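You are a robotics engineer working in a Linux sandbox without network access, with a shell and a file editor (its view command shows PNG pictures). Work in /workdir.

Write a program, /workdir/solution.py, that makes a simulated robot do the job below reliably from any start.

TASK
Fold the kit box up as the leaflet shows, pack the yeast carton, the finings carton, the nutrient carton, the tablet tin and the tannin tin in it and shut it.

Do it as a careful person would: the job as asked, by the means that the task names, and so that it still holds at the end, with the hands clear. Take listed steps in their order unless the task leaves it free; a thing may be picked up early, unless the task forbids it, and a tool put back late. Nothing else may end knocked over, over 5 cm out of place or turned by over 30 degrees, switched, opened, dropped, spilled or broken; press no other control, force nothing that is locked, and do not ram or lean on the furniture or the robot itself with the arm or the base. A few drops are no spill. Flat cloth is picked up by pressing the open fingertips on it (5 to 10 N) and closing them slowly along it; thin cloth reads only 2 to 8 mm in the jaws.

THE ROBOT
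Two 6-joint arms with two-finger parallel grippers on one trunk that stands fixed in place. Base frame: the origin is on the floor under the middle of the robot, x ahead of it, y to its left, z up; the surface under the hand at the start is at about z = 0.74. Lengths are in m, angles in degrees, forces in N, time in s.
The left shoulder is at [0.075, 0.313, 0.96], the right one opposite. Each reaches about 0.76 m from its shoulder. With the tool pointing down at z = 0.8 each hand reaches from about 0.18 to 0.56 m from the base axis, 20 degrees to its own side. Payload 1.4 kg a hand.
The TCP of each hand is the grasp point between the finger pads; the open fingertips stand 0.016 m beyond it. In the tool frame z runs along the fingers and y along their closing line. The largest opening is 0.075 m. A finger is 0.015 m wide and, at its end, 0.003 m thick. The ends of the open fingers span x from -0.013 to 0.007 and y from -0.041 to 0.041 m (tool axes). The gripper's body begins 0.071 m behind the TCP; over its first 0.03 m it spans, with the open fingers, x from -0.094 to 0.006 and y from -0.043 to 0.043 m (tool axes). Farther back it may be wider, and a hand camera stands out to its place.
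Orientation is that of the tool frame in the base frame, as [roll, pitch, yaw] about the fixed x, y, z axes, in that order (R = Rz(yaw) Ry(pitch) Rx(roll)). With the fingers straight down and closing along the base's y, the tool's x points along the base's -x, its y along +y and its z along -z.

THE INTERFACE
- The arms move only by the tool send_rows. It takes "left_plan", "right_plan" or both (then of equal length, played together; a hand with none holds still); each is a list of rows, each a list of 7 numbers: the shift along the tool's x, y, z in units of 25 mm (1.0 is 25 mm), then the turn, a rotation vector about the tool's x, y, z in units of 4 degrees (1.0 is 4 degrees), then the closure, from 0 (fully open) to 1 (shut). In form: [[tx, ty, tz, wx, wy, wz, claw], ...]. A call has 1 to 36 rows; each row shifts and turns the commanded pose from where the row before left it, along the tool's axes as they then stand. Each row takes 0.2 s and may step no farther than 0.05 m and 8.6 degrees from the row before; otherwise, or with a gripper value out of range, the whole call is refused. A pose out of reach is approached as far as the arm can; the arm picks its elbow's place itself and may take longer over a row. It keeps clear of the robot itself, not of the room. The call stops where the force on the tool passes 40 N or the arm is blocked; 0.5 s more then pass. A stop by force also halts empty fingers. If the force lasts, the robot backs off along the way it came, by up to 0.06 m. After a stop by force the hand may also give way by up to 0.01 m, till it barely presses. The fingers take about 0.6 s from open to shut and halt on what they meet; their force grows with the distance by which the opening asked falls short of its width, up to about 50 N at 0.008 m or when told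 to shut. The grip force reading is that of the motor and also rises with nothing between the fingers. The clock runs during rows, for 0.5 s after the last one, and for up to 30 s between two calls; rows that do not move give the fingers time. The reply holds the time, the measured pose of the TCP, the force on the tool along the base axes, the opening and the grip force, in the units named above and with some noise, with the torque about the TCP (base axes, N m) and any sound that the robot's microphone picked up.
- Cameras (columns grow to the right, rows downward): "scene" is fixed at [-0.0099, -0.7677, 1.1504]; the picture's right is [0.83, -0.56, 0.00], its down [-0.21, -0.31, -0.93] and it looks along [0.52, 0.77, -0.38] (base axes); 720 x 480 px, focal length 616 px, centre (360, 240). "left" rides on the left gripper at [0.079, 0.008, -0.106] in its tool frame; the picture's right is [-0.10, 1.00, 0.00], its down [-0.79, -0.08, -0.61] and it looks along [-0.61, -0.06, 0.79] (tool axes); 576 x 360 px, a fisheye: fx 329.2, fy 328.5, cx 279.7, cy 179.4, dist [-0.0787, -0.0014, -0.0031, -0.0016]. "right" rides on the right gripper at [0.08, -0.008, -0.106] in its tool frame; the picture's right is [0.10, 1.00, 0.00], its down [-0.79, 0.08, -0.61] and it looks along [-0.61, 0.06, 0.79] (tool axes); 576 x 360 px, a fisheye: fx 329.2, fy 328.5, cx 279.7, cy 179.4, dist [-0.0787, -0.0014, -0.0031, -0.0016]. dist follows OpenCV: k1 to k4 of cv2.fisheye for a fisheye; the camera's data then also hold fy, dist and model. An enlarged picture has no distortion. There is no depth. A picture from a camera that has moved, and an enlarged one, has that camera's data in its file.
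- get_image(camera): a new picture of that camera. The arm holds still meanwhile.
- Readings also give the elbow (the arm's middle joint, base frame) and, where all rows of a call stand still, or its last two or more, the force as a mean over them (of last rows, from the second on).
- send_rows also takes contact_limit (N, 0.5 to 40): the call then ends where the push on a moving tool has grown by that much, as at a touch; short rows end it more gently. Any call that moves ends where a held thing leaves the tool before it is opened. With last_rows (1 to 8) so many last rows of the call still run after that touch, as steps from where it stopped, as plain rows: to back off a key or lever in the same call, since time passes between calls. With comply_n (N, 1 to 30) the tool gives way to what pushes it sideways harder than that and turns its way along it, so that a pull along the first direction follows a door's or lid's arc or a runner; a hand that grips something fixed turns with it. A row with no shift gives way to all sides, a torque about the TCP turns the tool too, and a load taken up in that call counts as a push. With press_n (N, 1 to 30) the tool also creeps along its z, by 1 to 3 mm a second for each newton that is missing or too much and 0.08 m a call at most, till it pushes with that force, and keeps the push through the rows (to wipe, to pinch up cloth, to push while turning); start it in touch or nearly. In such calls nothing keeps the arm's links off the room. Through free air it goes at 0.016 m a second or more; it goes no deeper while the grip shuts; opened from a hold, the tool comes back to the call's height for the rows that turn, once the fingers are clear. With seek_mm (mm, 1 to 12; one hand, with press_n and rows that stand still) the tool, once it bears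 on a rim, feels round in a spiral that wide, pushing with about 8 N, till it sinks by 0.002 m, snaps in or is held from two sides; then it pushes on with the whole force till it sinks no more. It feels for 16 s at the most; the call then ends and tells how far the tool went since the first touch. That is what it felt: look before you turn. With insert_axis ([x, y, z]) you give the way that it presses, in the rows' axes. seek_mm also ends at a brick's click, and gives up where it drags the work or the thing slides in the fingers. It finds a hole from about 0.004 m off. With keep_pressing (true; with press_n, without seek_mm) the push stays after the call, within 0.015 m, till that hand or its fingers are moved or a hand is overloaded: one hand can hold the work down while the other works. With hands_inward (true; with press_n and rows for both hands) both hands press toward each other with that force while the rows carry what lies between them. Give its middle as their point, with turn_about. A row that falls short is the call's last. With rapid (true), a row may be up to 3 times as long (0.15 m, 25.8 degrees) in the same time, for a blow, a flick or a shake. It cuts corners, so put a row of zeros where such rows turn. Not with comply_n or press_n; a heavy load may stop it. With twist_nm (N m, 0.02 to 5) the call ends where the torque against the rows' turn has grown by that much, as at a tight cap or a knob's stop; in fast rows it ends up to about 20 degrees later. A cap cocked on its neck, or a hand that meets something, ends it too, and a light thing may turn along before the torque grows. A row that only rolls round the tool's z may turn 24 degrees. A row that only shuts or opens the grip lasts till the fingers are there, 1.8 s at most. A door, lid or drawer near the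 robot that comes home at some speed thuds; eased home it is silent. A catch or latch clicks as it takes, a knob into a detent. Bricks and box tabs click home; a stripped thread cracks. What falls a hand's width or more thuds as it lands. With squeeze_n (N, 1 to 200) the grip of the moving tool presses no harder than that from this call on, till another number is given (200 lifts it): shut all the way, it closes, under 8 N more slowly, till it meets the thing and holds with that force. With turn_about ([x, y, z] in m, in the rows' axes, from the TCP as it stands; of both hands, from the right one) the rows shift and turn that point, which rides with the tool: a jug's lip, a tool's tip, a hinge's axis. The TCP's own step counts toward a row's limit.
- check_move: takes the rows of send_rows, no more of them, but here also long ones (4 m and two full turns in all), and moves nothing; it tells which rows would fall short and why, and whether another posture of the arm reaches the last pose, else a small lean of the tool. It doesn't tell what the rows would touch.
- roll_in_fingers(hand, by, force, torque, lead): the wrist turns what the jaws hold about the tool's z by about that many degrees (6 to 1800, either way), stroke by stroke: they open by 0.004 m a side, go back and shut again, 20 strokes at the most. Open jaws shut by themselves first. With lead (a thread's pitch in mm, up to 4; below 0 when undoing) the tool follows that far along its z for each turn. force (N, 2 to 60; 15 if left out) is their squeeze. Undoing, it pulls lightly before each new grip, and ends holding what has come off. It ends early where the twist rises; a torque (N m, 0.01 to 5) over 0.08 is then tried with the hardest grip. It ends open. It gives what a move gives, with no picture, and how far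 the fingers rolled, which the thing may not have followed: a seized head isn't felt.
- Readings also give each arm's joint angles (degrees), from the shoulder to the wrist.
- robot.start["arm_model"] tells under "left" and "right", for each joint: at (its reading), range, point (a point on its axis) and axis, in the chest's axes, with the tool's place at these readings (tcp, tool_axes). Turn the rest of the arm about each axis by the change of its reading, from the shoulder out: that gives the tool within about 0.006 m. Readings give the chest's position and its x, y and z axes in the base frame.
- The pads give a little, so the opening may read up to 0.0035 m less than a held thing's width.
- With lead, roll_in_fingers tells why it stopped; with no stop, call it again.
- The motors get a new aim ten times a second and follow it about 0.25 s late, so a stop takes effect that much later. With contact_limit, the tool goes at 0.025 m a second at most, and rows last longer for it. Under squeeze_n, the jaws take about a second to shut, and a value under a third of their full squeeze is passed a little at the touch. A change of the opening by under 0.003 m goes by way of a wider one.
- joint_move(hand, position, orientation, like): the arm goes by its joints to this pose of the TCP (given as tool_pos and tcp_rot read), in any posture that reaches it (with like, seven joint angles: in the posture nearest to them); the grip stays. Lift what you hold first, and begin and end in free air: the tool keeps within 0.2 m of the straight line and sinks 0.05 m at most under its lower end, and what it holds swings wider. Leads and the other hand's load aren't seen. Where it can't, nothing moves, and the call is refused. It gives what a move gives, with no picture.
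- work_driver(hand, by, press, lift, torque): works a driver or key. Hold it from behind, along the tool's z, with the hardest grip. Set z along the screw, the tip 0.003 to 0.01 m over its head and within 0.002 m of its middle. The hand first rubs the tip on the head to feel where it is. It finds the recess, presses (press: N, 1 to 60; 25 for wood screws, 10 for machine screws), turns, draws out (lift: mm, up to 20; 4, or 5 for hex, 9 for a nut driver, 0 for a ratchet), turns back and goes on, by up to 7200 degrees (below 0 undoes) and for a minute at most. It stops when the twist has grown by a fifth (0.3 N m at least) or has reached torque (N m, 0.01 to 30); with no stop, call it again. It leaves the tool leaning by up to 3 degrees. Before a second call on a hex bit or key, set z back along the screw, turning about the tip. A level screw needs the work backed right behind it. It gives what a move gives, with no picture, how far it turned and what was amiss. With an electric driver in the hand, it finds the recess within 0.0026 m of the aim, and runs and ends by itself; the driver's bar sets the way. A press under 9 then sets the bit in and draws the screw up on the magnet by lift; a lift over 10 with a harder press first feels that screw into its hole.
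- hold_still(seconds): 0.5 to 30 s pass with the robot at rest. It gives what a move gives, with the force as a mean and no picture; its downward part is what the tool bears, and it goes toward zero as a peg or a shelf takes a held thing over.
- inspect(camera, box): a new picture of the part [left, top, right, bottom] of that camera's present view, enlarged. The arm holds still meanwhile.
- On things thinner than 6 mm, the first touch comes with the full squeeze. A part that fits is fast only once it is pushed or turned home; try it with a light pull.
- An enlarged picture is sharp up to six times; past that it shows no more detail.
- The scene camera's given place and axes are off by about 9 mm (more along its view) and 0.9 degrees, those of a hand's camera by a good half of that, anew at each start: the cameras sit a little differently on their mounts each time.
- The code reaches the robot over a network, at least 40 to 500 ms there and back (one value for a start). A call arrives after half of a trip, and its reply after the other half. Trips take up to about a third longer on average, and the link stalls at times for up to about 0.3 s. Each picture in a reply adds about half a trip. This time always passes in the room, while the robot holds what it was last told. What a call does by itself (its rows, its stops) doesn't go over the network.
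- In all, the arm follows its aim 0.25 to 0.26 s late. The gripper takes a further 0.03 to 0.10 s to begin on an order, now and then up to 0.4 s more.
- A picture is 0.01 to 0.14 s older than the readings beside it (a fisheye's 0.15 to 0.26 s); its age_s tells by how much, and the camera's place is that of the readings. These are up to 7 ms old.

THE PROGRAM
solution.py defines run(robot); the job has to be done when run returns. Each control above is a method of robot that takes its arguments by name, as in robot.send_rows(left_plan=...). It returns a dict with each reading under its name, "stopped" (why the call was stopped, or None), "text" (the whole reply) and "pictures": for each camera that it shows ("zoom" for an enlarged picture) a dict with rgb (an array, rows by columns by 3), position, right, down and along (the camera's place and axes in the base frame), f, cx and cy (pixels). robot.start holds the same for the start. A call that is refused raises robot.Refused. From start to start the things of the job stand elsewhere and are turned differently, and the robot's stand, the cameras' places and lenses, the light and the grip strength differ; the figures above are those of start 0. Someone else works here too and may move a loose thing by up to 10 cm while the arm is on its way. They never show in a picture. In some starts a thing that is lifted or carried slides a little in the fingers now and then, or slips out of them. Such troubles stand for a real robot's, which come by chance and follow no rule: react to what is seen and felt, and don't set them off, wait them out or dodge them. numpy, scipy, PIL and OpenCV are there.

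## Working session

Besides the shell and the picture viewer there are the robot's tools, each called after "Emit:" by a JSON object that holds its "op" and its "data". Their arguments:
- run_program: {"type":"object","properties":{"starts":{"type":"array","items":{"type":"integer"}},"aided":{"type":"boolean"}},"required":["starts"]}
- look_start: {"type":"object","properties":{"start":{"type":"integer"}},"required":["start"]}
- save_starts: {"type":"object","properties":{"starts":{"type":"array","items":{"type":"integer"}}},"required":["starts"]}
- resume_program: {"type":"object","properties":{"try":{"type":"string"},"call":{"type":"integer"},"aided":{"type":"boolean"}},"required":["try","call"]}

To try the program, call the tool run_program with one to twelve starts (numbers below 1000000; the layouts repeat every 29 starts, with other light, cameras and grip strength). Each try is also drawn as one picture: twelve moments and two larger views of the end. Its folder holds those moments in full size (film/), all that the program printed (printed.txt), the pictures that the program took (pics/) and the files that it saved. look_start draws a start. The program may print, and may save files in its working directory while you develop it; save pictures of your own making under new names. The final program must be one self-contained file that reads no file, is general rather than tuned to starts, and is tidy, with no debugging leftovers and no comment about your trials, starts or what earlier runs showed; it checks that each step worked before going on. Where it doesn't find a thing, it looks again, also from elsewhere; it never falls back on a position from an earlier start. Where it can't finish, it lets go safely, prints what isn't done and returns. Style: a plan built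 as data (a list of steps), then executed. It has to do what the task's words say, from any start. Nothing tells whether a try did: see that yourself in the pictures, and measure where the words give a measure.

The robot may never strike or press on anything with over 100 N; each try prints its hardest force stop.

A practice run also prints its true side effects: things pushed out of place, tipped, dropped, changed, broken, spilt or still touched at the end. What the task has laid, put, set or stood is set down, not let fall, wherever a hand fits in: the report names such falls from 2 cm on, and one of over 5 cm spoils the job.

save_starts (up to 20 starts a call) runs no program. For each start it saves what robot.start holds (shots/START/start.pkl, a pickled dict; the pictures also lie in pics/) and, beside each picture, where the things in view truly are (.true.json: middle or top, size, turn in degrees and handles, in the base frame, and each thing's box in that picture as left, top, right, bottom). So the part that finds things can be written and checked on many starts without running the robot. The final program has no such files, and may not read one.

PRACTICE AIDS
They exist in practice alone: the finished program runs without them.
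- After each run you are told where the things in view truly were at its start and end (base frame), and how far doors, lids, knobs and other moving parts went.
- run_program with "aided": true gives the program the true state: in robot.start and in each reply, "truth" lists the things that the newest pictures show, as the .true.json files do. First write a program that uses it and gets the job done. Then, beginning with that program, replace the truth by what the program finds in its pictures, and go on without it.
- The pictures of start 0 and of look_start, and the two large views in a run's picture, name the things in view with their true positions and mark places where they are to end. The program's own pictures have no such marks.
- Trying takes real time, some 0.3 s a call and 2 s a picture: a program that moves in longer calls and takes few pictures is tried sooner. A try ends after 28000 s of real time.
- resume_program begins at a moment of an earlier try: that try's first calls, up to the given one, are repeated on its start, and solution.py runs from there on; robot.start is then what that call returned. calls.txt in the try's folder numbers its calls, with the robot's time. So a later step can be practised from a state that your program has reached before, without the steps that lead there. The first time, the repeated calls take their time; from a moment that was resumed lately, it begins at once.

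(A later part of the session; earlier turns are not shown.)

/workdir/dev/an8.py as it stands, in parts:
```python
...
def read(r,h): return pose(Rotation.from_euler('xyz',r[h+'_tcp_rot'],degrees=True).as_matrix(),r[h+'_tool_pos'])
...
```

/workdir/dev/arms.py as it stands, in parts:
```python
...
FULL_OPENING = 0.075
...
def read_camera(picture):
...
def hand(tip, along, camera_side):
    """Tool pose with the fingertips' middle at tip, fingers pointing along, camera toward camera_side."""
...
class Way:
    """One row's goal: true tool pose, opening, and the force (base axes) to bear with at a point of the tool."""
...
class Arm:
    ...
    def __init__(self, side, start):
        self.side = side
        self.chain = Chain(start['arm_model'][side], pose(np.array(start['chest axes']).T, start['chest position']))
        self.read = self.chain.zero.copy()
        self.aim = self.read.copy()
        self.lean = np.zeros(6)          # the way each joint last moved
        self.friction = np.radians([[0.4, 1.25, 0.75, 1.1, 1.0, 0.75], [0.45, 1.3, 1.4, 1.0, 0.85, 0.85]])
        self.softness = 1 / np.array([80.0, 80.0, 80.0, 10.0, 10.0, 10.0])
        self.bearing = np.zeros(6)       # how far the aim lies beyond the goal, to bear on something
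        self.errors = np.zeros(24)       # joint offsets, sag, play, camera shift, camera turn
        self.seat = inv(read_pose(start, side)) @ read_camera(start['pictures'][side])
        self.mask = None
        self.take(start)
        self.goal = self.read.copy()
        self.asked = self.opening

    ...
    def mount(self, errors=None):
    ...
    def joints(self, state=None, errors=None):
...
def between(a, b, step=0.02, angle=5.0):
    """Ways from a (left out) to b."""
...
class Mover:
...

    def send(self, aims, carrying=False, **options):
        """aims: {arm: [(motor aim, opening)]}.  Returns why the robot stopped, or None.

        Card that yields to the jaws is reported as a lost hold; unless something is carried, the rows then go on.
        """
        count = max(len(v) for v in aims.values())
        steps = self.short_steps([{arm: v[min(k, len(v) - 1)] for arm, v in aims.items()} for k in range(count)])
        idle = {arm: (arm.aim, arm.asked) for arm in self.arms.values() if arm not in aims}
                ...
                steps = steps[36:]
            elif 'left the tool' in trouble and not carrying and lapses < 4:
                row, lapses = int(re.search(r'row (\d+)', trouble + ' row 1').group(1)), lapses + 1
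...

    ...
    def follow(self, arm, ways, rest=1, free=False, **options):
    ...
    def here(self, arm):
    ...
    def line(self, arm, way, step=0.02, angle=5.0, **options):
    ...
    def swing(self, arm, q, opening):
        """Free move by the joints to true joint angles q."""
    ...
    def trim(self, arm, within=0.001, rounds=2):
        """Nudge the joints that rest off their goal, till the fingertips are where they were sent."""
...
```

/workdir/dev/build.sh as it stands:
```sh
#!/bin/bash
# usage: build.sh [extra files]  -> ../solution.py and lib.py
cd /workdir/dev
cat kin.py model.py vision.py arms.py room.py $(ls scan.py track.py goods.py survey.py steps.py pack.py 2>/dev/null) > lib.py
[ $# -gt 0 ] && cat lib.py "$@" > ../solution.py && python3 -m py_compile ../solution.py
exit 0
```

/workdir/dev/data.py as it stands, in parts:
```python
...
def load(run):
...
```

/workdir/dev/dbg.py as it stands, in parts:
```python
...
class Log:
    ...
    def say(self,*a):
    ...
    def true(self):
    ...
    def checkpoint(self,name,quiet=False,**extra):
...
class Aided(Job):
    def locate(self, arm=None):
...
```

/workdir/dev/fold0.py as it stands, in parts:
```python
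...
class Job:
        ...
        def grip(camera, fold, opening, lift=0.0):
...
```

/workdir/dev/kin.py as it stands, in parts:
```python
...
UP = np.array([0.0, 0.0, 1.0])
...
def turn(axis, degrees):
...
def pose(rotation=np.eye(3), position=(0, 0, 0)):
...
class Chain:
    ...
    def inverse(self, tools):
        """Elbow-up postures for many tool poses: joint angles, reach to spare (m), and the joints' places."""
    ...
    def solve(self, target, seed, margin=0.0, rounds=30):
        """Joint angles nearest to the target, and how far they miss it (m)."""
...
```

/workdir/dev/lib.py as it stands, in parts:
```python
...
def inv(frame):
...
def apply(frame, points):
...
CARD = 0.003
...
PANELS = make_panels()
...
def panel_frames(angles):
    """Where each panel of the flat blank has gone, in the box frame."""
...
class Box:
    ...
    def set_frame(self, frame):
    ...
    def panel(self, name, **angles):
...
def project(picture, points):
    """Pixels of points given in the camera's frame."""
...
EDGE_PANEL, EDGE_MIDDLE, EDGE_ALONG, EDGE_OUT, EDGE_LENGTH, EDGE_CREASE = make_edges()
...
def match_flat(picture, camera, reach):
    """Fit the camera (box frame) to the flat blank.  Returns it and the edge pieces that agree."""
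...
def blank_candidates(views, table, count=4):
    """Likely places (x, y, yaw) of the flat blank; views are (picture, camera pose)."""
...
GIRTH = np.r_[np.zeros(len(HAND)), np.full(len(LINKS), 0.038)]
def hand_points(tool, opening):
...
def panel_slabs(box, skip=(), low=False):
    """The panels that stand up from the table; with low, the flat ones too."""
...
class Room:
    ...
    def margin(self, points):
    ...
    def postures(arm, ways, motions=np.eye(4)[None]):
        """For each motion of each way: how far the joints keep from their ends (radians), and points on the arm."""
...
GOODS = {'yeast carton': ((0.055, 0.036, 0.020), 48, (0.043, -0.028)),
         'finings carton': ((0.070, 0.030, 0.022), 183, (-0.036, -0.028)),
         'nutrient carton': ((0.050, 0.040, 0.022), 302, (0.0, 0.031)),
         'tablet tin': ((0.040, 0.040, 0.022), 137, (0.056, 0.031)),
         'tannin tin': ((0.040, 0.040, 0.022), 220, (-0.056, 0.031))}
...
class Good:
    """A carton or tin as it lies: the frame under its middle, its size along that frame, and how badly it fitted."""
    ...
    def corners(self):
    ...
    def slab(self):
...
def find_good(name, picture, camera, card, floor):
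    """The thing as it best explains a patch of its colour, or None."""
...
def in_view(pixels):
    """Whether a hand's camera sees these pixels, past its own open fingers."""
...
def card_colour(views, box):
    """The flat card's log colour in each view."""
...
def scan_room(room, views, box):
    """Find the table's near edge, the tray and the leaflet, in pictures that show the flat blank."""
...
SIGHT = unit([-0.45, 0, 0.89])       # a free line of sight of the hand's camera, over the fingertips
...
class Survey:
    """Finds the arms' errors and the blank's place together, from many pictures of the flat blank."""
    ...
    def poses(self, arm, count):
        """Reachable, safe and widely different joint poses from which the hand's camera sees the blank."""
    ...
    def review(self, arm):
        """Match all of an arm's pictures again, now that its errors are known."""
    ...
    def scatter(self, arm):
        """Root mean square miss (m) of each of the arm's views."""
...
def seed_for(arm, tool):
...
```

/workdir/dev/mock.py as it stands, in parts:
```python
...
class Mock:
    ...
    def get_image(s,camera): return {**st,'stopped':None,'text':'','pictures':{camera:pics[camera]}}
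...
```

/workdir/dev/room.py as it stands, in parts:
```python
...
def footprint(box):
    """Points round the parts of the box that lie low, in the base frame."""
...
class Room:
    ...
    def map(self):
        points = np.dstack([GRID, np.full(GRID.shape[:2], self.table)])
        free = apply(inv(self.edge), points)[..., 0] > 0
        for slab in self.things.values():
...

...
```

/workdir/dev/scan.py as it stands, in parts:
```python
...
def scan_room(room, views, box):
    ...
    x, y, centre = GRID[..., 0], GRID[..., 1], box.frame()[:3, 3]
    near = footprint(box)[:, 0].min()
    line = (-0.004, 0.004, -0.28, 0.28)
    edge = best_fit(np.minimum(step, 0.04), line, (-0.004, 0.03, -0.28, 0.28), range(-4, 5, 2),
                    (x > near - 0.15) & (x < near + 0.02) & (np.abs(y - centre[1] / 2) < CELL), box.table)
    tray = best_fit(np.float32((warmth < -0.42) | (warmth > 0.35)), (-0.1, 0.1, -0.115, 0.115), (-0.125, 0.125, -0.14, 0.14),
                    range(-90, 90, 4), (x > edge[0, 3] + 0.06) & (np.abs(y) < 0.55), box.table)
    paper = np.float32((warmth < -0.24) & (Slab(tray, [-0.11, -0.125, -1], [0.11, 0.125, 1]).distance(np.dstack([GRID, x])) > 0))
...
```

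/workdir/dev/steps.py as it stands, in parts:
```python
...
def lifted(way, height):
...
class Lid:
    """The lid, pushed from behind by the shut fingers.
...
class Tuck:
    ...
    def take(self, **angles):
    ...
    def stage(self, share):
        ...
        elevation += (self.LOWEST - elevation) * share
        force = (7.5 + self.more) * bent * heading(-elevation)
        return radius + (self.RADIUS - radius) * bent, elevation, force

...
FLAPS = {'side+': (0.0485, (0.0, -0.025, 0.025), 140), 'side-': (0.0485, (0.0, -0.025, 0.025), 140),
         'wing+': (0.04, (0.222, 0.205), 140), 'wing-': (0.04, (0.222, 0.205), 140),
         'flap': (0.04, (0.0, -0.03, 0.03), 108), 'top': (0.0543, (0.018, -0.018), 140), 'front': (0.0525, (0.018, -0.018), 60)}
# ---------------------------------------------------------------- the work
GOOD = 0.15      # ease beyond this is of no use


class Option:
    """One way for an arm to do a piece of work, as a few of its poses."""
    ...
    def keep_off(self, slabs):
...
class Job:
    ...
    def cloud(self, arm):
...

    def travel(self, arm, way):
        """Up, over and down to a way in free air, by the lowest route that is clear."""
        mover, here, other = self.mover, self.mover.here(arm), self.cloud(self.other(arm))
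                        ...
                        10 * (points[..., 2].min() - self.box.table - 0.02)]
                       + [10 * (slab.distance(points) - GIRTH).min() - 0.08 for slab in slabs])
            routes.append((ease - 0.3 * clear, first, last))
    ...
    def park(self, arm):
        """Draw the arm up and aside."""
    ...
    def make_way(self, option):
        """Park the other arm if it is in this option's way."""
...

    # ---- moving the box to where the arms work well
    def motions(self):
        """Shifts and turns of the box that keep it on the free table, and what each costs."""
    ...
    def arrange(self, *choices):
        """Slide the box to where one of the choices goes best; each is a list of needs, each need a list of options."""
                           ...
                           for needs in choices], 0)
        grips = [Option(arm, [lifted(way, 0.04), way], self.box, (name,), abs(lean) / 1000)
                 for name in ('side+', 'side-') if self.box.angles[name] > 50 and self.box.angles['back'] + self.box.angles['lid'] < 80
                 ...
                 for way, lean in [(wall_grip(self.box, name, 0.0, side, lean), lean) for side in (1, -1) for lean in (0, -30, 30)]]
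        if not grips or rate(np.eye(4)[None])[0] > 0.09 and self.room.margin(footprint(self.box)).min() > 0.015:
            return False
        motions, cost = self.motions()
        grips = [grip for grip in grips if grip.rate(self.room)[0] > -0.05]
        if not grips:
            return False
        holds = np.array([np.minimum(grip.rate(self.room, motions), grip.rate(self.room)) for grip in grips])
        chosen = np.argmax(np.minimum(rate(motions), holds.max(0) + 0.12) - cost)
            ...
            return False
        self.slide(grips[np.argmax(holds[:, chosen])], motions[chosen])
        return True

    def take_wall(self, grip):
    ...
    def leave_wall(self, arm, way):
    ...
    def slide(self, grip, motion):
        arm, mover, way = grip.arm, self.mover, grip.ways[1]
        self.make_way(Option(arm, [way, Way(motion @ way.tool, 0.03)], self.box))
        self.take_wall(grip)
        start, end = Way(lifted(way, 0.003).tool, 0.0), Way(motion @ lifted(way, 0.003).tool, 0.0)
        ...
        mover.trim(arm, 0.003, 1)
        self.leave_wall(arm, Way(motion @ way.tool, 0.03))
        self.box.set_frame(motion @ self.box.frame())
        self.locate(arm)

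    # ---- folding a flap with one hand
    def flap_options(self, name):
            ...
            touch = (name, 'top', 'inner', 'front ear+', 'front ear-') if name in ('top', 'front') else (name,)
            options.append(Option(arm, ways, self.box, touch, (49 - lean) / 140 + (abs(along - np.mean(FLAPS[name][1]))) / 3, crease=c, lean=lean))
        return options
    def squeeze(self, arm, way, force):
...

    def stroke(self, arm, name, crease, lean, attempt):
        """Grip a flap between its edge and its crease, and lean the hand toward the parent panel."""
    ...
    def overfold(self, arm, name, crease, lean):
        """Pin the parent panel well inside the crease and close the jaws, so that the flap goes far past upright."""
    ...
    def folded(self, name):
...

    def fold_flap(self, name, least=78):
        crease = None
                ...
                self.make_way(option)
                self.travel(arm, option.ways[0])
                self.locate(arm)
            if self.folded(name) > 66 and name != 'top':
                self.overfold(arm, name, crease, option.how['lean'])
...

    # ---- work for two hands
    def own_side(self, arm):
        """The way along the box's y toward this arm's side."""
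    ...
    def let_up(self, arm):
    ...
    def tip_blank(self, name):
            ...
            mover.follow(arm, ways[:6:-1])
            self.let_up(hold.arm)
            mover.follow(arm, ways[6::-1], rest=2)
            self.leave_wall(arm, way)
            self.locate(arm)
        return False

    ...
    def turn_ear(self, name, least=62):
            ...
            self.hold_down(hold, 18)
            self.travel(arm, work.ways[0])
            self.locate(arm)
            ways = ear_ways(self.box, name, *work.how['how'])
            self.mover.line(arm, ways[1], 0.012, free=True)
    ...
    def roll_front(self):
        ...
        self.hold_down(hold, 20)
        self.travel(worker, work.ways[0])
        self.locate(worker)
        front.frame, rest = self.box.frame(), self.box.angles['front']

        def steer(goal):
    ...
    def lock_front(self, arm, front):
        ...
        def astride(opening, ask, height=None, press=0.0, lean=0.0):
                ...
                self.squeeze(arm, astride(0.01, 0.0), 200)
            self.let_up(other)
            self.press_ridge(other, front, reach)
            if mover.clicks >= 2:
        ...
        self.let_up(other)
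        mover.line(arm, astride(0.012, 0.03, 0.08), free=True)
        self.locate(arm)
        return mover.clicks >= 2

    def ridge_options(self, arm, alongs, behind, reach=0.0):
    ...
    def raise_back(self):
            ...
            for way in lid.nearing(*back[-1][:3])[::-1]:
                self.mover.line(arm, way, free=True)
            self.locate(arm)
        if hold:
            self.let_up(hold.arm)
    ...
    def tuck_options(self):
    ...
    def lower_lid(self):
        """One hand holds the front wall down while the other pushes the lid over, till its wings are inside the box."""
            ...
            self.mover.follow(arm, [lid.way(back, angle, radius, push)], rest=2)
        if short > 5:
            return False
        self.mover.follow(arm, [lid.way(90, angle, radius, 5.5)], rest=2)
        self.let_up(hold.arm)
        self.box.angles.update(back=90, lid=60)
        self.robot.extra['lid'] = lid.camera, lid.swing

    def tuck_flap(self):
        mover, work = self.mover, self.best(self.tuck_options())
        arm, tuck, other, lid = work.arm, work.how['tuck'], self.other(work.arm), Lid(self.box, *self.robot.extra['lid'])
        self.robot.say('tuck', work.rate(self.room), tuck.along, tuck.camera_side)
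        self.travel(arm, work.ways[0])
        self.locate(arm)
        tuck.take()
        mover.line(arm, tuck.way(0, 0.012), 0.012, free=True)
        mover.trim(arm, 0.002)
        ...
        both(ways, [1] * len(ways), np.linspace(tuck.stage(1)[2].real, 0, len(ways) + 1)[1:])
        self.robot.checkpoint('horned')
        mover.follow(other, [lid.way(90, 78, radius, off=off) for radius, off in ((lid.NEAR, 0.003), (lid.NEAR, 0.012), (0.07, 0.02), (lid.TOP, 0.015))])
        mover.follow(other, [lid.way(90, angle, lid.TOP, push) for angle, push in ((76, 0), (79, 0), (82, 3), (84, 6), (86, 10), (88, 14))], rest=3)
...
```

```bash
cd /workdir/dev; cp steps.py steps_v8.py
python3 - <<'E'
import re
s=open('scan.py').read()
a=s.index("    near = footprint(box)[:, 0].min()"); b=s.index("    tray = best_fit")
s=s[:a]+'''    near = footprint(box)[:, 0].min()
    lines = np.percentile(cv2.dilate(step, np.ones((3, 1), np.uint8))[:, np.abs(y[0] + 0.1) < 0.45], 20, axis=1)
    edges = x[(lines > 0.035) & (lines >= np.roll(lines, 1)) & (x[:, 0] < near + 0.02), 0]
    edge = edges[-1] if len(edges) else near - 0.02
'''+s[b:]
s=s.replace("(x > edge[0, 3] + 0.06)","(x > edge + 0.06)")
open('scan.py','w').write(s)
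s=open('room.py').read()
s=s.replace("free = apply(inv(self.edge), points)[..., 0] > 0","free = points[..., 0] > self.edge")
open('room.py','w').write(s)
s=open('arms.py').read()
s=s.replace("def send(self, aims, carrying=False, **options):","def send(self, aims, **options):").replace("reported as a lost hold; unless something is carried, the rows then go on.","reported as a lost hold, so the rows go on after such a stop.").replace(" and not carrying and lapses"," and lapses")
open('arms.py','w').write(s)
E
python3 - <<'E'
import json,glob,numpy as np
for k in range(20):
    T={}
    for f in glob.glob(f'/workdir/shots/{k}/pics/*.true.json'):
        for t in json.load(open(f))['things']: T[t['name']]=t
    b=T['kit box']; l=T.get('kit box leaflet')
    print(k,b['centre'],b['yaw'],l and (l['centre'],l['yaw']),[n for n in T if not n.startswith('kit box') and 'carton' not in n and ' tin' not in n], sum('carton' in n or ' tin' in n for n in T))
E
cat t_find.py
```

```text
0 [0.34, -0.196, 0.741] 10.0 None [] 5
1 [0.412, -0.04, 0.741] 179.0 None ['goods tray'] 5
2 [0.294, -0.079, 0.741] -167.0 None ['goods tray'] 5
3 [0.391, -0.335, 0.741] 8.0 None [] 5
4 [0.454, -0.101, 0.741] -179.0 None [] 5
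5 [0.402, -0.283, 0.741] 177.0 None [] 5
6 [0.301, -0.288, 0.741] 172.0 None [] 5
7 [0.476, -0.212, 0.741] -174.0 None [] 5
8 [0.346, -0.168, 0.741] 177.0 None [] 5
9 [0.331, -0.194, 0.741] 154.0 None ['goods tray'] 5
10 [0.277, -0.329, 0.741] 4.0 None [] 5
11 [0.427, -0.236, 0.741] -160.0 None [] 5
12 [0.392, -0.08, 0.741] 173.0 None [] 5
13 [0.36, -0.288, 0.741] -163.0 None ['goods tray'] 5
14 [0.307, -0.121, 0.741] -165.0 None ['goods tray'] 5
15 [0.434, -0.269, 0.741] 175.0 None [] 5
16 [0.414, -0.171, 0.741] 165.0 None ['goods tray'] 5
17 [0.462, -0.195, 0.741] -180.0 None [] 5
18 [0.334, -0.183, 0.741] 171.0 None ['goods tray'] 5
19 [0.408, -0.305, 0.741] -162.0 None [] 5
from lib import *
import pickle,json,time
for s in range(20):
    S=pickle.load(open(f'../shots/{s}/start.pkl','rb')); b=[t for c in('scene','right','left') for t in json.load(open(f'../shots/{s}/pics/000_{c}.true.json'))['things'] if t['name']=='kit box'][0]
    t=time.time(); C=blank_candidates([(p,read_camera(p)) for p in S['pictures'].values()],.74)
    print(s,round(time.time()-t,1),[(int(np.linalg.norm(c[:2]-b['centre'][:2])*1000),int((np.degrees(c[2])-b['yaw']+180)%360-180)) for c in C],end=' ')
    p=S['pictures']['scene']
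    for c in C:
        T,seen=match_flat(p,inv(Box(*c,.74).frame())@read_camera(p),0.03); print(0 if seen is None else round(seen[3].sum()),end=' ')
    p=S['pictures']['right']; print('|',end='')
    for c in C:
        T,seen=match_flat(p,inv(Box(*c,.74).frame())@read_camera(p),0.036); print(0 if seen is None else round(seen[3].sum()),end=' ')
    print()
```

```bash
cd /workdir/dev
cat > track.py <<'E'


# ---------------------------------------------------------------- following the box as it is folded
def make_bounds(outline):
    hull = cv2.convexHull(np.float32(outline))[:, 0].astype(float)
    sides = np.roll(hull, -1, 0) - hull
    normals = sides[:, ::-1] * [1, -1] / np.linalg.norm(sides, axis=1)[:, None]
    normals *= np.sign(((hull - hull.mean(0)) * normals).sum(1))[:, None]
    return normals, (hull * normals).sum(1)


BOUNDS = {name: make_bounds(panel[3]) for name, panel in PANELS.items()}


def behind_panels(points, eyes, frames):
    """Whether a panel lies between each point and its eye."""
    hidden = np.zeros(np.broadcast(points, eyes).shape[:-1], bool)
    length = np.linalg.norm(eyes - points, axis=-1)
    for name, frame in frames.items():
        point, eye = apply(inv(frame), points), apply(inv(frame), eyes)
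        share = (CARD / 2 - point[..., 2]) / (eye[..., 2] - point[..., 2] + 1e-12)
        crossing = point[..., :2] + share[..., None] * (eye - point)[..., :2]
        normals, reach = BOUNDS[name]
        hidden |= (share * length > 0.005) & (share < 1) & ((crossing @ normals.T - reach).max(-1) < 0.001)
    return hidden


def folded_edges(frames):
    """Middles and directions of the edge pieces, in the box frame."""
    frames = np.array([frames[name] for name in EDGE_PANEL])
    return (np.einsum('nij,nj->ni', frames[:, :3, :3], EDGE_MIDDLE) + frames[:, :3, 3],
            np.einsum('nij,nj->ni', frames[:, :3, :3], EDGE_ALONG))


def view_worth(box, hinges, lens, cameras, blockers):
    """How well cameras (base frame) would show the box's place and these hinges' angles, past the points of another arm."""
    frames, cameras = panel_frames(box.angles), inv(box.frame()) @ cameras
    middle, along = folded_edges(frames)
    eyes = cameras[:, None, :3, 3]
    lines = middle - eyes
    distance = np.linalg.norm(lines, axis=-1)
    seen = in_view(project(lens, lines @ cameras[:, :3, :3])) & ~behind_panels(middle, eyes, frames)
    blockers = apply(inv(box.frame()), blockers) - eyes
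    onward = lines @ blockers.transpose(0, 2, 1) / distance[..., None]
    seen &= ~(((blockers ** 2).sum(-1)[:, None] - onward ** 2 < (GIRTH + 0.015) ** 2) & (onward > 0) & (onward < distance[..., None])).any(-1)
    across = np.cross(along, lines)
    across *= (seen / distance / np.linalg.norm(across, axis=-1))[..., None]
    worth = 2 * seen.mean(1) + 0.25 * np.log((across[..., :2] ** 2).sum(1) + 1).sum(1)
    for name in hinges:
        point, axis = crease(name)
        moves = np.cross(frames[name][:3, :3] @ axis, middle - apply(frames[name], point)) * (EDGE_PANEL == name)[:, None]
        worth += 0.8 / len(hinges) * np.log(((across * moves).sum(-1) ** 2).sum(1) + 0.002)
    return worth
E
python3 - <<'E'
s=open('/workdir/dev/steps.py').read()
def rep(a,b,n=1):
    global s
    assert s.count(a)>=1,a
    assert n==0 or s.count(a)==n,(a,s.count(a))
    s=s.replace(a,b)
rep('''GOOD = 0.15      # ease beyond this is of no use
''','''GOOD = 0.15      # ease beyond this is of no use
SLANTS = np.array([hand(np.zeros(3), [a, b, -1], turn(UP, yaw) @ [1, 0, 0])
                   for a, b, yaw in itertools.product(*[np.linspace(-0.8, 0.8, 5)] * 2, range(0, 360, 30))])
''')
rep('''    def travel(self, arm, way):
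        """Up, over and down to a way in free air, by the lowest route that is clear."""''','''    def travel(self, arm, way, margin=0.008):
        """Up, over and down to a way in free air, by the lowest route that is clear of the box by this margin."""''')
rep("[10 * (slab.distance(points) - GIRTH).min() - 0.08 for slab in slabs])","[10 * ((slab.distance(points) - GIRTH).min() - margin) for slab in slabs])")
rep('''    # ---- moving the box to where the arms work well
''','''    # ---- looking
    def view(self, arm, target, distances, worth):
        """Take the hand's camera to the free place round the target that is worth the most; returns its picture and pose."""
        slants = SLANTS[SLANTS[:, 2, :3] @ SIGHT < -0.62]
        tools, eye = np.concatenate([slants] * len(distances)), [Way(np.eye(4), FULL_OPENING)]
        tools[:, :3, 3] = target - np.concatenate([slants[:, :3, :3] @ (distance * SIGHT + arm.seat[:3, 3]) for distance in distances])
        points, other = self.room.postures(arm, eye, tools)[1], self.cloud(self.other(arm))[0]
        gaps = [slab.distance(points) - GIRTH - 0.03 for slab in panel_slabs(self.box)] + [points[..., 2] - self.box.table - 0.07]
        gaps += [cKDTree(other[part]).query(points)[0] - GIRTH - GIRTH[part].max() - 0.05 for part in (GIRTH == 0, GIRTH > 0)]
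        ease = np.minimum(self.room.ease(arm, eye, tools) - 0.08, 10 * np.hstack(gaps).min(1))
        score = 20 * np.minimum(ease, 0) - 0.35 * np.abs(arm.chain.inverse(tools)[0] - arm.joints()).max(1)
        near = np.argsort(-score)[:max(10, min(150, (ease > -0.03).sum()))]
        best = near[np.argmax(score[near] + worth(tools[near] @ arm.mount()))]
        self.travel(arm, Way(tools[best], FULL_OPENING))
        return self.robot.get_image(camera=arm.side)['pictures'][arm.side], arm.camera()

    def overview(self, arm, hinges, earlier):
        """A picture of the box that shows these hinges well, from another side than the earlier cameras."""
        box, blockers = self.box, self.cloud(self.other(arm))[0]
        middles = [apply(box.panel(name), [*np.mean(PANELS[name][3], 0), 0]) for name in hinges or ['floor']]
        target = 0.6 * np.mean(middles, 0) + 0.4 * apply(box.frame(), [0, 0, 0.02])

        def worth(cameras):
            apart = [np.linalg.norm(cameras[:, :3, 3] - camera[:3, 3], axis=1) for camera in earlier]
            return view_worth(box, hinges, arm.lens, cameras, blockers) + 7 * np.min(apart + [np.full(len(cameras), 0.22)], 0)
        return self.view(arm, target, (0.27, 0.33), worth)

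    # ---- moving the box to where the arms work well
''')
# arrange with drag
rep('''        if not grips or rate(np.eye(4)[None])[0] > 0.09 and self.room.margin(footprint(self.box)).min() > 0.015:
            return False
        motions, cost = self.motions()
        grips = [grip for grip in grips if grip.rate(self.room)[0] > -0.05]
        if not grips:
            return False
''','''        if rate(np.eye(4)[None])[0] > 0.09 and self.room.margin(footprint(self.box)).min() > 0.015:
            return False
        grips = [grip for grip in grips + self.drag_options() if grip.rate(self.room)[0] > -0.05]
        if not grips:
            return False
        motions, cost = self.motions()
''')
rep("grips = [Option(arm, [lifted(way, 0.04), way], self.box, (name,), abs(lean) / 1000)","grips = [Option(arm, [lifted(way, 0.04), way], self.box, (name,), abs(lean) / 1000, move=self.slide)")
rep('''        self.slide(grips[np.argmax(holds[:, chosen])], motions[chosen])
        return True
''','''        grip, motion = grips[np.argmax(holds[:, chosen])], motions[chosen]
        self.make_way(Option(grip.arm, [grip.ways[1], Way(motion @ grip.ways[1].tool, 0.03)], self.box))
        grip.how['move'](grip, motion)
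        self.box.set_frame(motion @ self.box.frame())
        self.locate(grip.arm)
        return True

    def drag_options(self):
        """While no wall stands, the open fingertips press on the floor to move the blank."""
        if max(self.box.angles['side+'], self.box.angles['side-']) > 50:
            return []
        ways = [Way(self.box.frame() @ hand([x, y, CARD], -UP, turn(UP, yaw) @ [1, 0, 0]), 0.07)
                for x, y, yaw in itertools.product((-0.04, 0.0, 0.04), (0.0, 0.06), range(0, 360, 90))]
        return [Option(arm, [lifted(way, 0.04), way], self.box, move=self.drag) for arm in self.arms for way in ways]

    def drag(self, grip, motion):
        arm, mover, (above, way) = grip.arm, self.mover, grip.ways
        self.travel(arm, above)
        mover.line(arm, lifted(way, 0.006), 0.012, free=True)
        start, end = Way(way.tool, way.opening, -6 * UP), Way(motion @ way.tool, way.opening, -6 * UP)
        mover.follow(arm, [lifted(way, 0.002), Way(way.tool, way.opening, -3 * UP), start])
        shift = (end.tool - start.tool)[:3, 3]
        start.force = end.force = start.force + 2 * shift / (np.linalg.norm(shift) + 0.005)
        mover.follow(arm, between(start, end, 0.008, 2.5), rest=3)
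        self.let_up(arm)
''')
rep('''        self.make_way(Option(arm, [way, Way(motion @ way.tool, 0.03)], self.box))
        self.take_wall(grip)''','''        self.take_wall(grip)''')
rep('''        self.leave_wall(arm, Way(motion @ way.tool, 0.03))
        self.box.set_frame(motion @ self.box.frame())
        self.locate(arm)
''','''        self.leave_wall(arm, Way(motion @ way.tool, 0.03))
''')
a=s.index("    def fold_flap"); b=s.index("    # ---- work for two hands")
s=s[:a]+'''    def fold_flap(self, name, least):
        """Crease a flap, stroke by stroke, till it rests at this angle or more."""
        vain = []
        for _ in range(24):
            rest = self.folded(name)
            if rest > least:
                return True
            self.arrange([self.flap_options(name)])
            options = self.flap_options(name)
            for option in options:
                option.cost += 0.012 * vain.count(option.how['kind'])
            option = self.best(options)
            arm, crease, lean = option.arm, option.how['crease'], option.how['lean']
            self.robot.say(name, option.how['kind'], lean, option.rate(self.room))
            self.make_way(option)
            self.travel(arm, option.ways[0])
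            if rest > 66 and name != 'top':
                self.overfold(arm, name, crease, lean)
                least, expected = least - (0.5 if 'wing' in name else 2), max(rest, 84)
            else:
                self.stroke(arm, name, crease, lean)
                expected = max(rest, min(rest + 20, 0.55 * FLAPS[name][2]))
            self.locate(arm, {'top': expected - self.box.angles['inner'], 'inner': self.box.angles['inner']} if name == 'top' else {name: expected})
            vain = vain + [option.how['kind']] if self.folded(name) < rest + 4 else []
        return False

'''+s[b:]
rep("crease=c, lean=lean))","\n                                  crease=c, lean=lean, kind=(arm.side, along, side)))")
rep("/ 3, \n","/ 3,\n")
rep("def stroke(self, arm, name, crease, lean, attempt):","def stroke(self, arm, name, crease, lean):")
rep('''            self.leave_wall(arm, way)
            self.locate(arm)
        return False''','''            self.leave_wall(arm, way)
            self.locate(arm, {name: 15})
        return self.box.angles[name] > 8''')
rep('''            self.travel(arm, work.ways[0])
            self.locate(arm)
            ways = ear_ways''','''            self.travel(arm, work.ways[0])
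            ways = ear_ways''')
rep('''            self.let_up(hold.arm)
            self.locate(arm)
        return self.box.angles[name] > least - 4''','''            self.let_up(hold.arm)
            self.park(hold.arm)
            self.locate(arm, {name: 93 if flat else 68})
        return self.box.angles[name] > least - 4''')
rep('''        self.travel(worker, work.ways[0])
        self.locate(worker)
        front.frame, rest = self.box.frame(), self.box.angles['front']
''','''        self.travel(worker, work.ways[0])
        rest = self.box.angles['front']
''')
rep('''        mover.line(arm, astride(0.012, 0.03, 0.08), free=True)
        self.locate(arm)
''','''        mover.line(arm, astride(0.012, 0.03, 0.08), free=True)
        self.park(other)
        self.locate(arm, {'front': 90, 'top': 85, 'inner': 95, 'front ear+': 90, 'front ear-': 90, 'side+': 89, 'side-': 89})
''')
rep('''        self.travel(arm, option.ways[0])
        self.locate(arm)
        marks =''','''        self.travel(arm, option.ways[0])
        marks =''')
rep('''                self.mover.line(arm, way, free=True)
            self.locate(arm)
        if hold:''','''                self.mover.line(arm, way, free=True)
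            self.locate(arm, {'back': 14 if flat else 42, 'lid': 5})
        if hold:''')
rep('''        self.box.angles.update(back=90, lid=60)
        self.robot.extra['lid'] = lid.camera, lid.swing

    def tuck_flap(self):
        mover, work = self.mover, self.best(self.tuck_options())
        arm, tuck, other, lid = work.arm, work.how['tuck'], self.other(work.arm), Lid(self.box, *self.robot.extra['lid'])
        self.robot.say('tuck', work.rate(self.room), tuck.along, tuck.camera_side)
        self.travel(arm, work.ways[0])
        self.locate(arm)
        tuck.take()
''','''        self.locate(hold.arm, {'back': 90, 'lid': 60, 'flap': self.box.angles['flap']})
        return lid

    def tuck_flap(self, lid):
        """One hand keeps the lid down while the other leads the flap in behind the front wall."""
        mover, work = self.mover, self.best(self.tuck_options())
        arm, tuck, other = work.arm, work.how['tuck'], self.other(work.arm)
        self.robot.say('tuck', work.rate(self.room), tuck.along, tuck.camera_side)
        tuck.take()
        self.travel(arm, lifted(tuck.way(0, 0.02), 0.04))
''')
rep('''        if short > 5:
            return False
''','''        if short > 5:
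            self.let_up(hold.arm)
            return None
''')
a=s.index("        self.let_up(other)\n        self.robot.get_image(camera=arm.side)")
s=s[:a]+'''
    def is_shut(self):
        return self.box.angles['back'] + self.box.angles['lid'] > 174 and self.box.angles['flap'] > 70

    def shut_lid(self):
        pusher = self.left if self.own_side(self.left) > 0 else self.right
        for _ in range(4):
            lid = self.lower_lid()
            if lid:
                self.tuck_flap(lid)
            self.let_up(pusher)
            self.box.angles.update(back=60, lid=60)
            self.park(pusher)
            self.locate(self.other(pusher), {'back': 88, 'lid': 93, 'flap': 86} if lid else {'back': 50, 'lid': 30})
            if self.is_shut():
                return True
        return False
'''
rep("        self.robot.checkpoint('horned')\n","")
rep("(7.5 + self.more)","(5.5 + self.more)")
open('/workdir/dev/steps.py','w').write(s)
s=open('/workdir/dev/arms.py').read()
rep("        self.mask = None\n","        self.lens = {key: value for key, value in start['pictures'][side].items() if key != 'rgb'}\n        self.card = None                 # the card's log colour in the hand's camera\n")
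open('/workdir/dev/arms.py','w').write(s)
E
cat > pack.py <<'E'


# ---------------------------------------------------------------- packing
def grip_way(frame, opening, lean, cant, camera_side):
    """Open fingers round a thing that stands on this frame, closing along the frame's y."""
    slant = turn([0, 1, 0], lean) @ turn([1, 0, 0], cant)
    tool = hand(slant @ [0.003 * camera_side, 0, -0.008], slant @ -UP, slant @ [camera_side, 0, 0])
    return Way(frame @ pose(position=(0.004 - hand_points(tool, opening)[:, 2].min()) * UP) @ tool, opening)


class Packer:
    """Moves the goods from wherever they lie to their places in the box."""
    OVER = 0.085      # how high a thing is carried

    def __init__(self, job):
        self.job, self.box, self.room, self.mover = job, job.box, job.room, job.mover
        self.tray = job.room.things['tray']
        self.goods = {}

    def look(self, arm, target, distance):
        """Look down on a spot and note the goods that lie there."""
        picture, camera = self.job.view(arm, target, (distance, distance + 0.04),
                                        lambda cameras: -12 * np.linalg.norm((cameras[:, :3, 3] - target)[:, :2], axis=1))
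        found = {name: find_good(name, picture, camera, arm.card, self.box.table + CARD) for name in GOODS}
        found = {name: good for name, good in found.items() if good and good.misfit < 0.004}
        self.goods.update(found)
        return found

    def nearer_arm(self, point):
        return self.job.left if point[1] > -0.05 else self.job.right

    def find(self, name):
        """Look where the thing was last seen, then on the tray, in the box and all over the table."""
        spots = [self.goods[name].frame[:3, 3]] if name in self.goods else []
        spots += [self.tray.frame[:3, 3], self.box.frame()[:3, 3]]
        spots += sorted((np.array([x, y, self.box.table]) for x in (0.3, 0.5) for y in (-0.35, -0.1, 0.15, 0.38)),
                        key=lambda spot: np.linalg.norm(spot - spots[0]))
        self.goods.pop(name, None)
        for spot in spots:
            arm = self.nearer_arm(spot)
            self.job.park(self.job.other(arm))
            if name in self.look(arm, spot, 0.27):
                return self.goods[name]
        return None

    def is_packed(self, good):
        return (np.abs(apply(inv(self.box.frame()) @ good.frame, good.corners())[:, :2]) < (0.09, 0.066)).all()

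    def setting_options(self, name, arm, width, lean=0, camera_side=1):
        ways = [grip_way(self.box.frame() @ pose(turn(UP, yaw), [*GOODS[name][2], CARD]), width + 0.012, lean, 0, camera_side) for yaw in (0, 180)]
        return [Option(arm, [lifted(way, self.OVER), way], self.box) for way in ways]

    def taking_options(self, good):
        others = [other.slab() for name, other in self.goods.items() if name != good.name]
        options = []
        for yaw in range(0, 180, 30 if good.round else 90):
            width = good.size[0 if yaw == 90 else 1]
            for arm, lean, cant, side in itertools.product(self.job.arms, (0, 15, -15, 30, -30), (0, 12, -12), (1, -1)) if width < 0.058 else ():
                way = grip_way(good.frame @ pose(turn(UP, yaw)), min(width + 0.022, FULL_OPENING), lean, cant, side)
                option = Option(arm, [lifted(way, 0.04), way], self.box, cost=abs(lean) / 1000 + abs(cant) / 250 + 4 * (width - good.size[:2].min()),
                                width=width, lean=lean, side=side)
                option.keep_off(others)
                options.append(option)
        return options

    def choose(self, good):
        """The way to take a thing and the way to set it down that go best together."""
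        best = (-np.inf, None, None)
        for rate, taking in sorted(((option.rate(self.room)[0], option) for option in self.taking_options(good)), key=lambda pair: -pair[0]):
            if rate > best[0]:
                setting = self.job.best(self.setting_options(good.name, taking.arm, taking.how['width'], taking.how['lean'], taking.how['side']))
                best = max(best, (min(rate, setting.rate(self.room)[0] - taking.cost), taking, setting), key=lambda choice: choice[0])
        return best

    def carry(self, good):
        """Take a thing, if it still lies where it was seen, and set it down in the box."""
        job, mover = self.job, self.mover
        self.room.things.pop('tray')
        rate, taking, setting = self.choose(good)
        self.room.things['tray'] = self.tray
        arm, width, (above, way) = taking.arm, taking.how['width'], taking.ways
        job.robot.say(good.name, arm.side, rate, taking.how, good.misfit * 1000)
        job.park(job.other(arm))
        job.travel(arm, Way(lifted(way, 0.06).tool, FULL_OPENING))
        again = find_good(good.name, job.robot.get_image(camera=arm.side)['pictures'][arm.side], arm.camera(), arm.card, self.box.table + CARD)
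        if again is None or again.misfit > 0.004:
            return
        self.goods[good.name], shift = again, (again.frame - good.frame)[:3, 3]
        job.robot.say('  shift', shift * 1000, again.misfit * 1000)
        if np.linalg.norm(shift) > 0.025 or not good.round and abs(again.frame[:3, 0] @ good.frame[:3, 1]) > 0.3:
            return
        way = Way(pose(position=shift) @ way.tool, way.opening)
        mover.line(arm, lifted(way, 0.028), 0.012, free=True)
        mover.trim(arm, 0.002)
        mover.line(arm, way, 0.008)
        job.squeeze(arm, Way(way.tool, 0.0), 25)
        if abs(arm.opening - width) > 0.007:
            mover.follow(arm, [way], rest=4)
            mover.line(arm, lifted(way, 0.06), free=True)
            return
        mover.line(arm, Way(lifted(way, self.OVER).tool, 0.0), 0.012)
        above, way = (Way(way.tool, 0.0) for way in setting.ways)
        job.travel(arm, above, 0.035)
        if arm.opening < width - 0.007:
            return
        mover.line(arm, lifted(way, 0.03), 0.012)
        mover.trim(arm, 0.002)
        mover.follow(arm, between(mover.here(arm), way, 0.006) + [Way(way.tool, 0.0, -2.5 * UP)], rest=2)
        rests = Way(arm.tool(), 0.0)
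        mover.follow(arm, [rests] + [Way(rests.tool, setting.ways[1].opening)], rest=5)
        mover.line(arm, setting.ways[0], 0.012, free=True)
        self.goods[good.name] = Good(good.name, self.box.frame() @ pose(position=[*GOODS[good.name][2], CARD]), good.size, 0.0)

    def pack(self, name):
        for _ in range(7):
            good = self.find(name)
            if good is None or self.is_packed(good):
                return good is not None
            arm = self.nearer_arm(good.frame[:3, 3])
            self.job.arrange([[option for lean in (0, 20) for side in (1, -1) for option in self.setting_options(other, arm, 0.036, lean, side)]
                              for other in GOODS if other == name or 'tin' in other])
            self.carry(good)
        return False
E
cat > plan.py <<'E'


# ---------------------------------------------------------------- the job
TABLE = 0.74
LOOKOUTS = ((0.33, -0.2), (0.3, -0.36), (0.33, -0.04), (0.42, -0.28), (0.42, -0.1))


def find_blank(job):
    """Look down on the table from one place after another, till the flat blank is recognised."""
    arm, views = job.right, [(picture, read_camera(picture)) for picture in job.robot.start['pictures'].values()]
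    job.park(job.left)
    for x, y in LOOKOUTS:
        tool = hand([x, y, TABLE + 0.26], [-0.35, 0, -1], [-1, 0, 0])
        job.mover.swing(arm, arm.solve(tool, seed_for(arm, tool))[0], FULL_OPENING)
        views.append((job.robot.get_image(camera=arm.side)['pictures'][arm.side], arm.camera()))
        matches = []
        for place in blank_candidates(views, TABLE):
            seen = match_flat(views[-1][0], inv(job.box.frame(place)) @ views[-1][1], 0.036)[1]
            matches.append((0 if seen is None else seen[3].sum(), tuple(place)))
        job.robot.say('blank', [(round(w), np.round(p, 2)) for w, p in matches])
        if max(matches)[0] > 30:
            job.box.place = np.array(max(matches)[1])
            return True
    return False


def survey_table(job):
    """Calibrate both arms on the flat blank, and map what stands round it."""
    survey, views = Survey(job.mover, job.box), []
    for arm in job.arms:
        job.park(job.other(arm))
        for q in survey.poses(arm, 12):
            job.mover.swing(arm, q, FULL_OPENING)
            survey.look(arm)
        if survey.review(arm) < 5:
            return False
        job.robot.say('scatter', np.array(survey.scatter(arm)) * 1000)
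        own = [(picture, arm.camera(state)) for state, picture in survey.pictures[arm]]
        arm.card, views = np.median(card_colour(own, job.box), 0), views + own
    scan_room(job.room, views, job.box)
    job.park(job.left)
    return True


def make_plan(job):
    """The steps: what is done, the function that does it and tells whether it worked, and its arguments."""
    near, far = ('side+', 'side-') if np.cos(job.box.place[2]) < 0 else ('side-', 'side+')
    packer = Packer(job)
    return [('raise the near side wall', job.fold_flap, near, 60),
            ("break the far side wall's crease", job.tip_blank, far),
            ('fold the far side wall up', job.fold_flap, far, 76),
            ('fold the near side wall up', job.fold_flap, near, 76),
            *[('turn an ear in', job.turn_ear, ear, 62) for ear in ('front ear+', 'front ear-', 'back ear-', 'back ear+')],
            ("crease the front wall's top", job.fold_flap, 'top', 66),
            ('lift the front wall', job.fold_flap, 'front', 15),
            ('roll the front wall over and lock its tabs', job.roll_front),
            *[('press a back ear home', job.turn_ear, ear, 82) for ear in ('back ear-', 'back ear+')],
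            *[("fold a lid's wing in", job.fold_flap, wing, 88) for wing in ('wing+', 'wing-')],
            ('fold the tuck flap in', job.fold_flap, 'flap', 50),
            ('raise the back wall and the lid', job.raise_back),
            *[('pack the ' + name, packer.pack, name) for name in GOODS],
            ('shut the lid', job.shut_lid)]
E
sed -i 's/steps.py pack.py 2/steps.py pack.py plan.py 2/' build.sh; ./build.sh; python3 -c "import lib"; grep -n "def inverse" -A45 kin.py | head -70
```

```text
108:    def inverse(self, tools):
109-        """Elbow-up postures for many tool poses: joint angles, reach to spare (m), and the joints' places."""
110-        tool, points, axes = self.square
111-        wrist = tools[:, :3, :3] @ apply(inv(tool), [*points[4, :2], points[5, 2]]) + tools[:, :3, 3]
112-        yaw = np.arctan2(*(wrist - points[0])[:, 1::-1].T)
113-        radial = np.stack([np.cos(yaw), np.sin(yaw), 0 * yaw], 1)
114-        turned = np.stack([radial, np.cross(UP, radial), UP + 0 * radial], 1) @ tools[:, :3, :3] @ tool[:3, :3].T
115-        pitch = np.arctan2(-turned[:, 2, 0], turned[:, 0, 0])
116-        link = wrist - (points[4, 0] - points[3, 0]) * (np.cos(pitch)[:, None] * radial - np.sin(pitch)[:, None] * UP)
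117-        shoulder = points[0] + (points[1, 0] - points[0, 0]) * radial + (points[1, 2] - points[0, 2]) * UP
118-        upper, fore = np.linalg.norm(points[2] - points[1]), np.linalg.norm(points[3] - points[2])
119-        far = np.linalg.norm(link - shoulder, axis=1)
120-        bend = np.arccos(np.clip((far ** 2 - upper ** 2 - fore ** 2) / (2 * upper * fore), -1, 1))
121-        lean = (np.arctan2(((link - shoulder) * radial).sum(1), (link - shoulder)[:, 2])
122-                - np.arctan2(fore * np.sin(bend), upper + fore * np.cos(bend)))
123-        bend += np.arctan2(*(points[3] - points[2])[::-2])
124-        q = np.stack([yaw * axes[0, 2], lean, bend, pitch - lean - bend + np.pi / 2,
125-                      np.pi / 2 + np.arcsin(np.clip(turned[:, 1, 0], -1, 1)) * axes[4, 2],
126-                      np.arctan2(-turned[:, 1, 2], turned[:, 1, 1]) * axes[5, 0]], 1)
127-        elbow = shoulder + upper * (np.sin(lean)[:, None] * radial + np.cos(lean)[:, None] * UP)
128-        return q, upper + fore - far, np.stack([shoulder, elbow, link, wrist], 1)
129-
130-    def solve(self, target, seed, margin=0.0, rounds=30):
131-        """Joint angles nearest to the target, and how far they miss it (m)."""
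132-        low, high = self.low + margin, self.high - margin
133-        q = np.clip(seed, low, high)
134-        weight = np.array([1, 1, 1, 0.15, 0.15, 0.15])
135-        best = (q, np.inf)
136-        for _ in range(rounds):
137-            tool, jac = self.jacobian(q)
138-            miss = weight * np.r_[target[:3, 3] - tool[:3, 3], rotvec(target[:3, :3] @ tool[:3, :3].T)]
139-            size = np.linalg.norm(miss)
140-            if size < best[1]:
141-                best = (q, size)
142-            if size < 2e-5:
143-                break
144-            jac = jac * weight[:, None]
145-            for _ in range(2):
146-                step = np.linalg.solve(jac.T @ jac + (1e-5 + 0.02 * size) * np.eye(6), jac.T @ miss)
147-                jac = jac * ~((q <= low) & (step < 0) | (q >= high) & (step > 0))
148-            if np.abs(step).max() < 1e-5:
149-                break
150-            q = np.clip(q + step * min(1.0, 0.4 / np.abs(step).max()), low, high)
151-        return best
```

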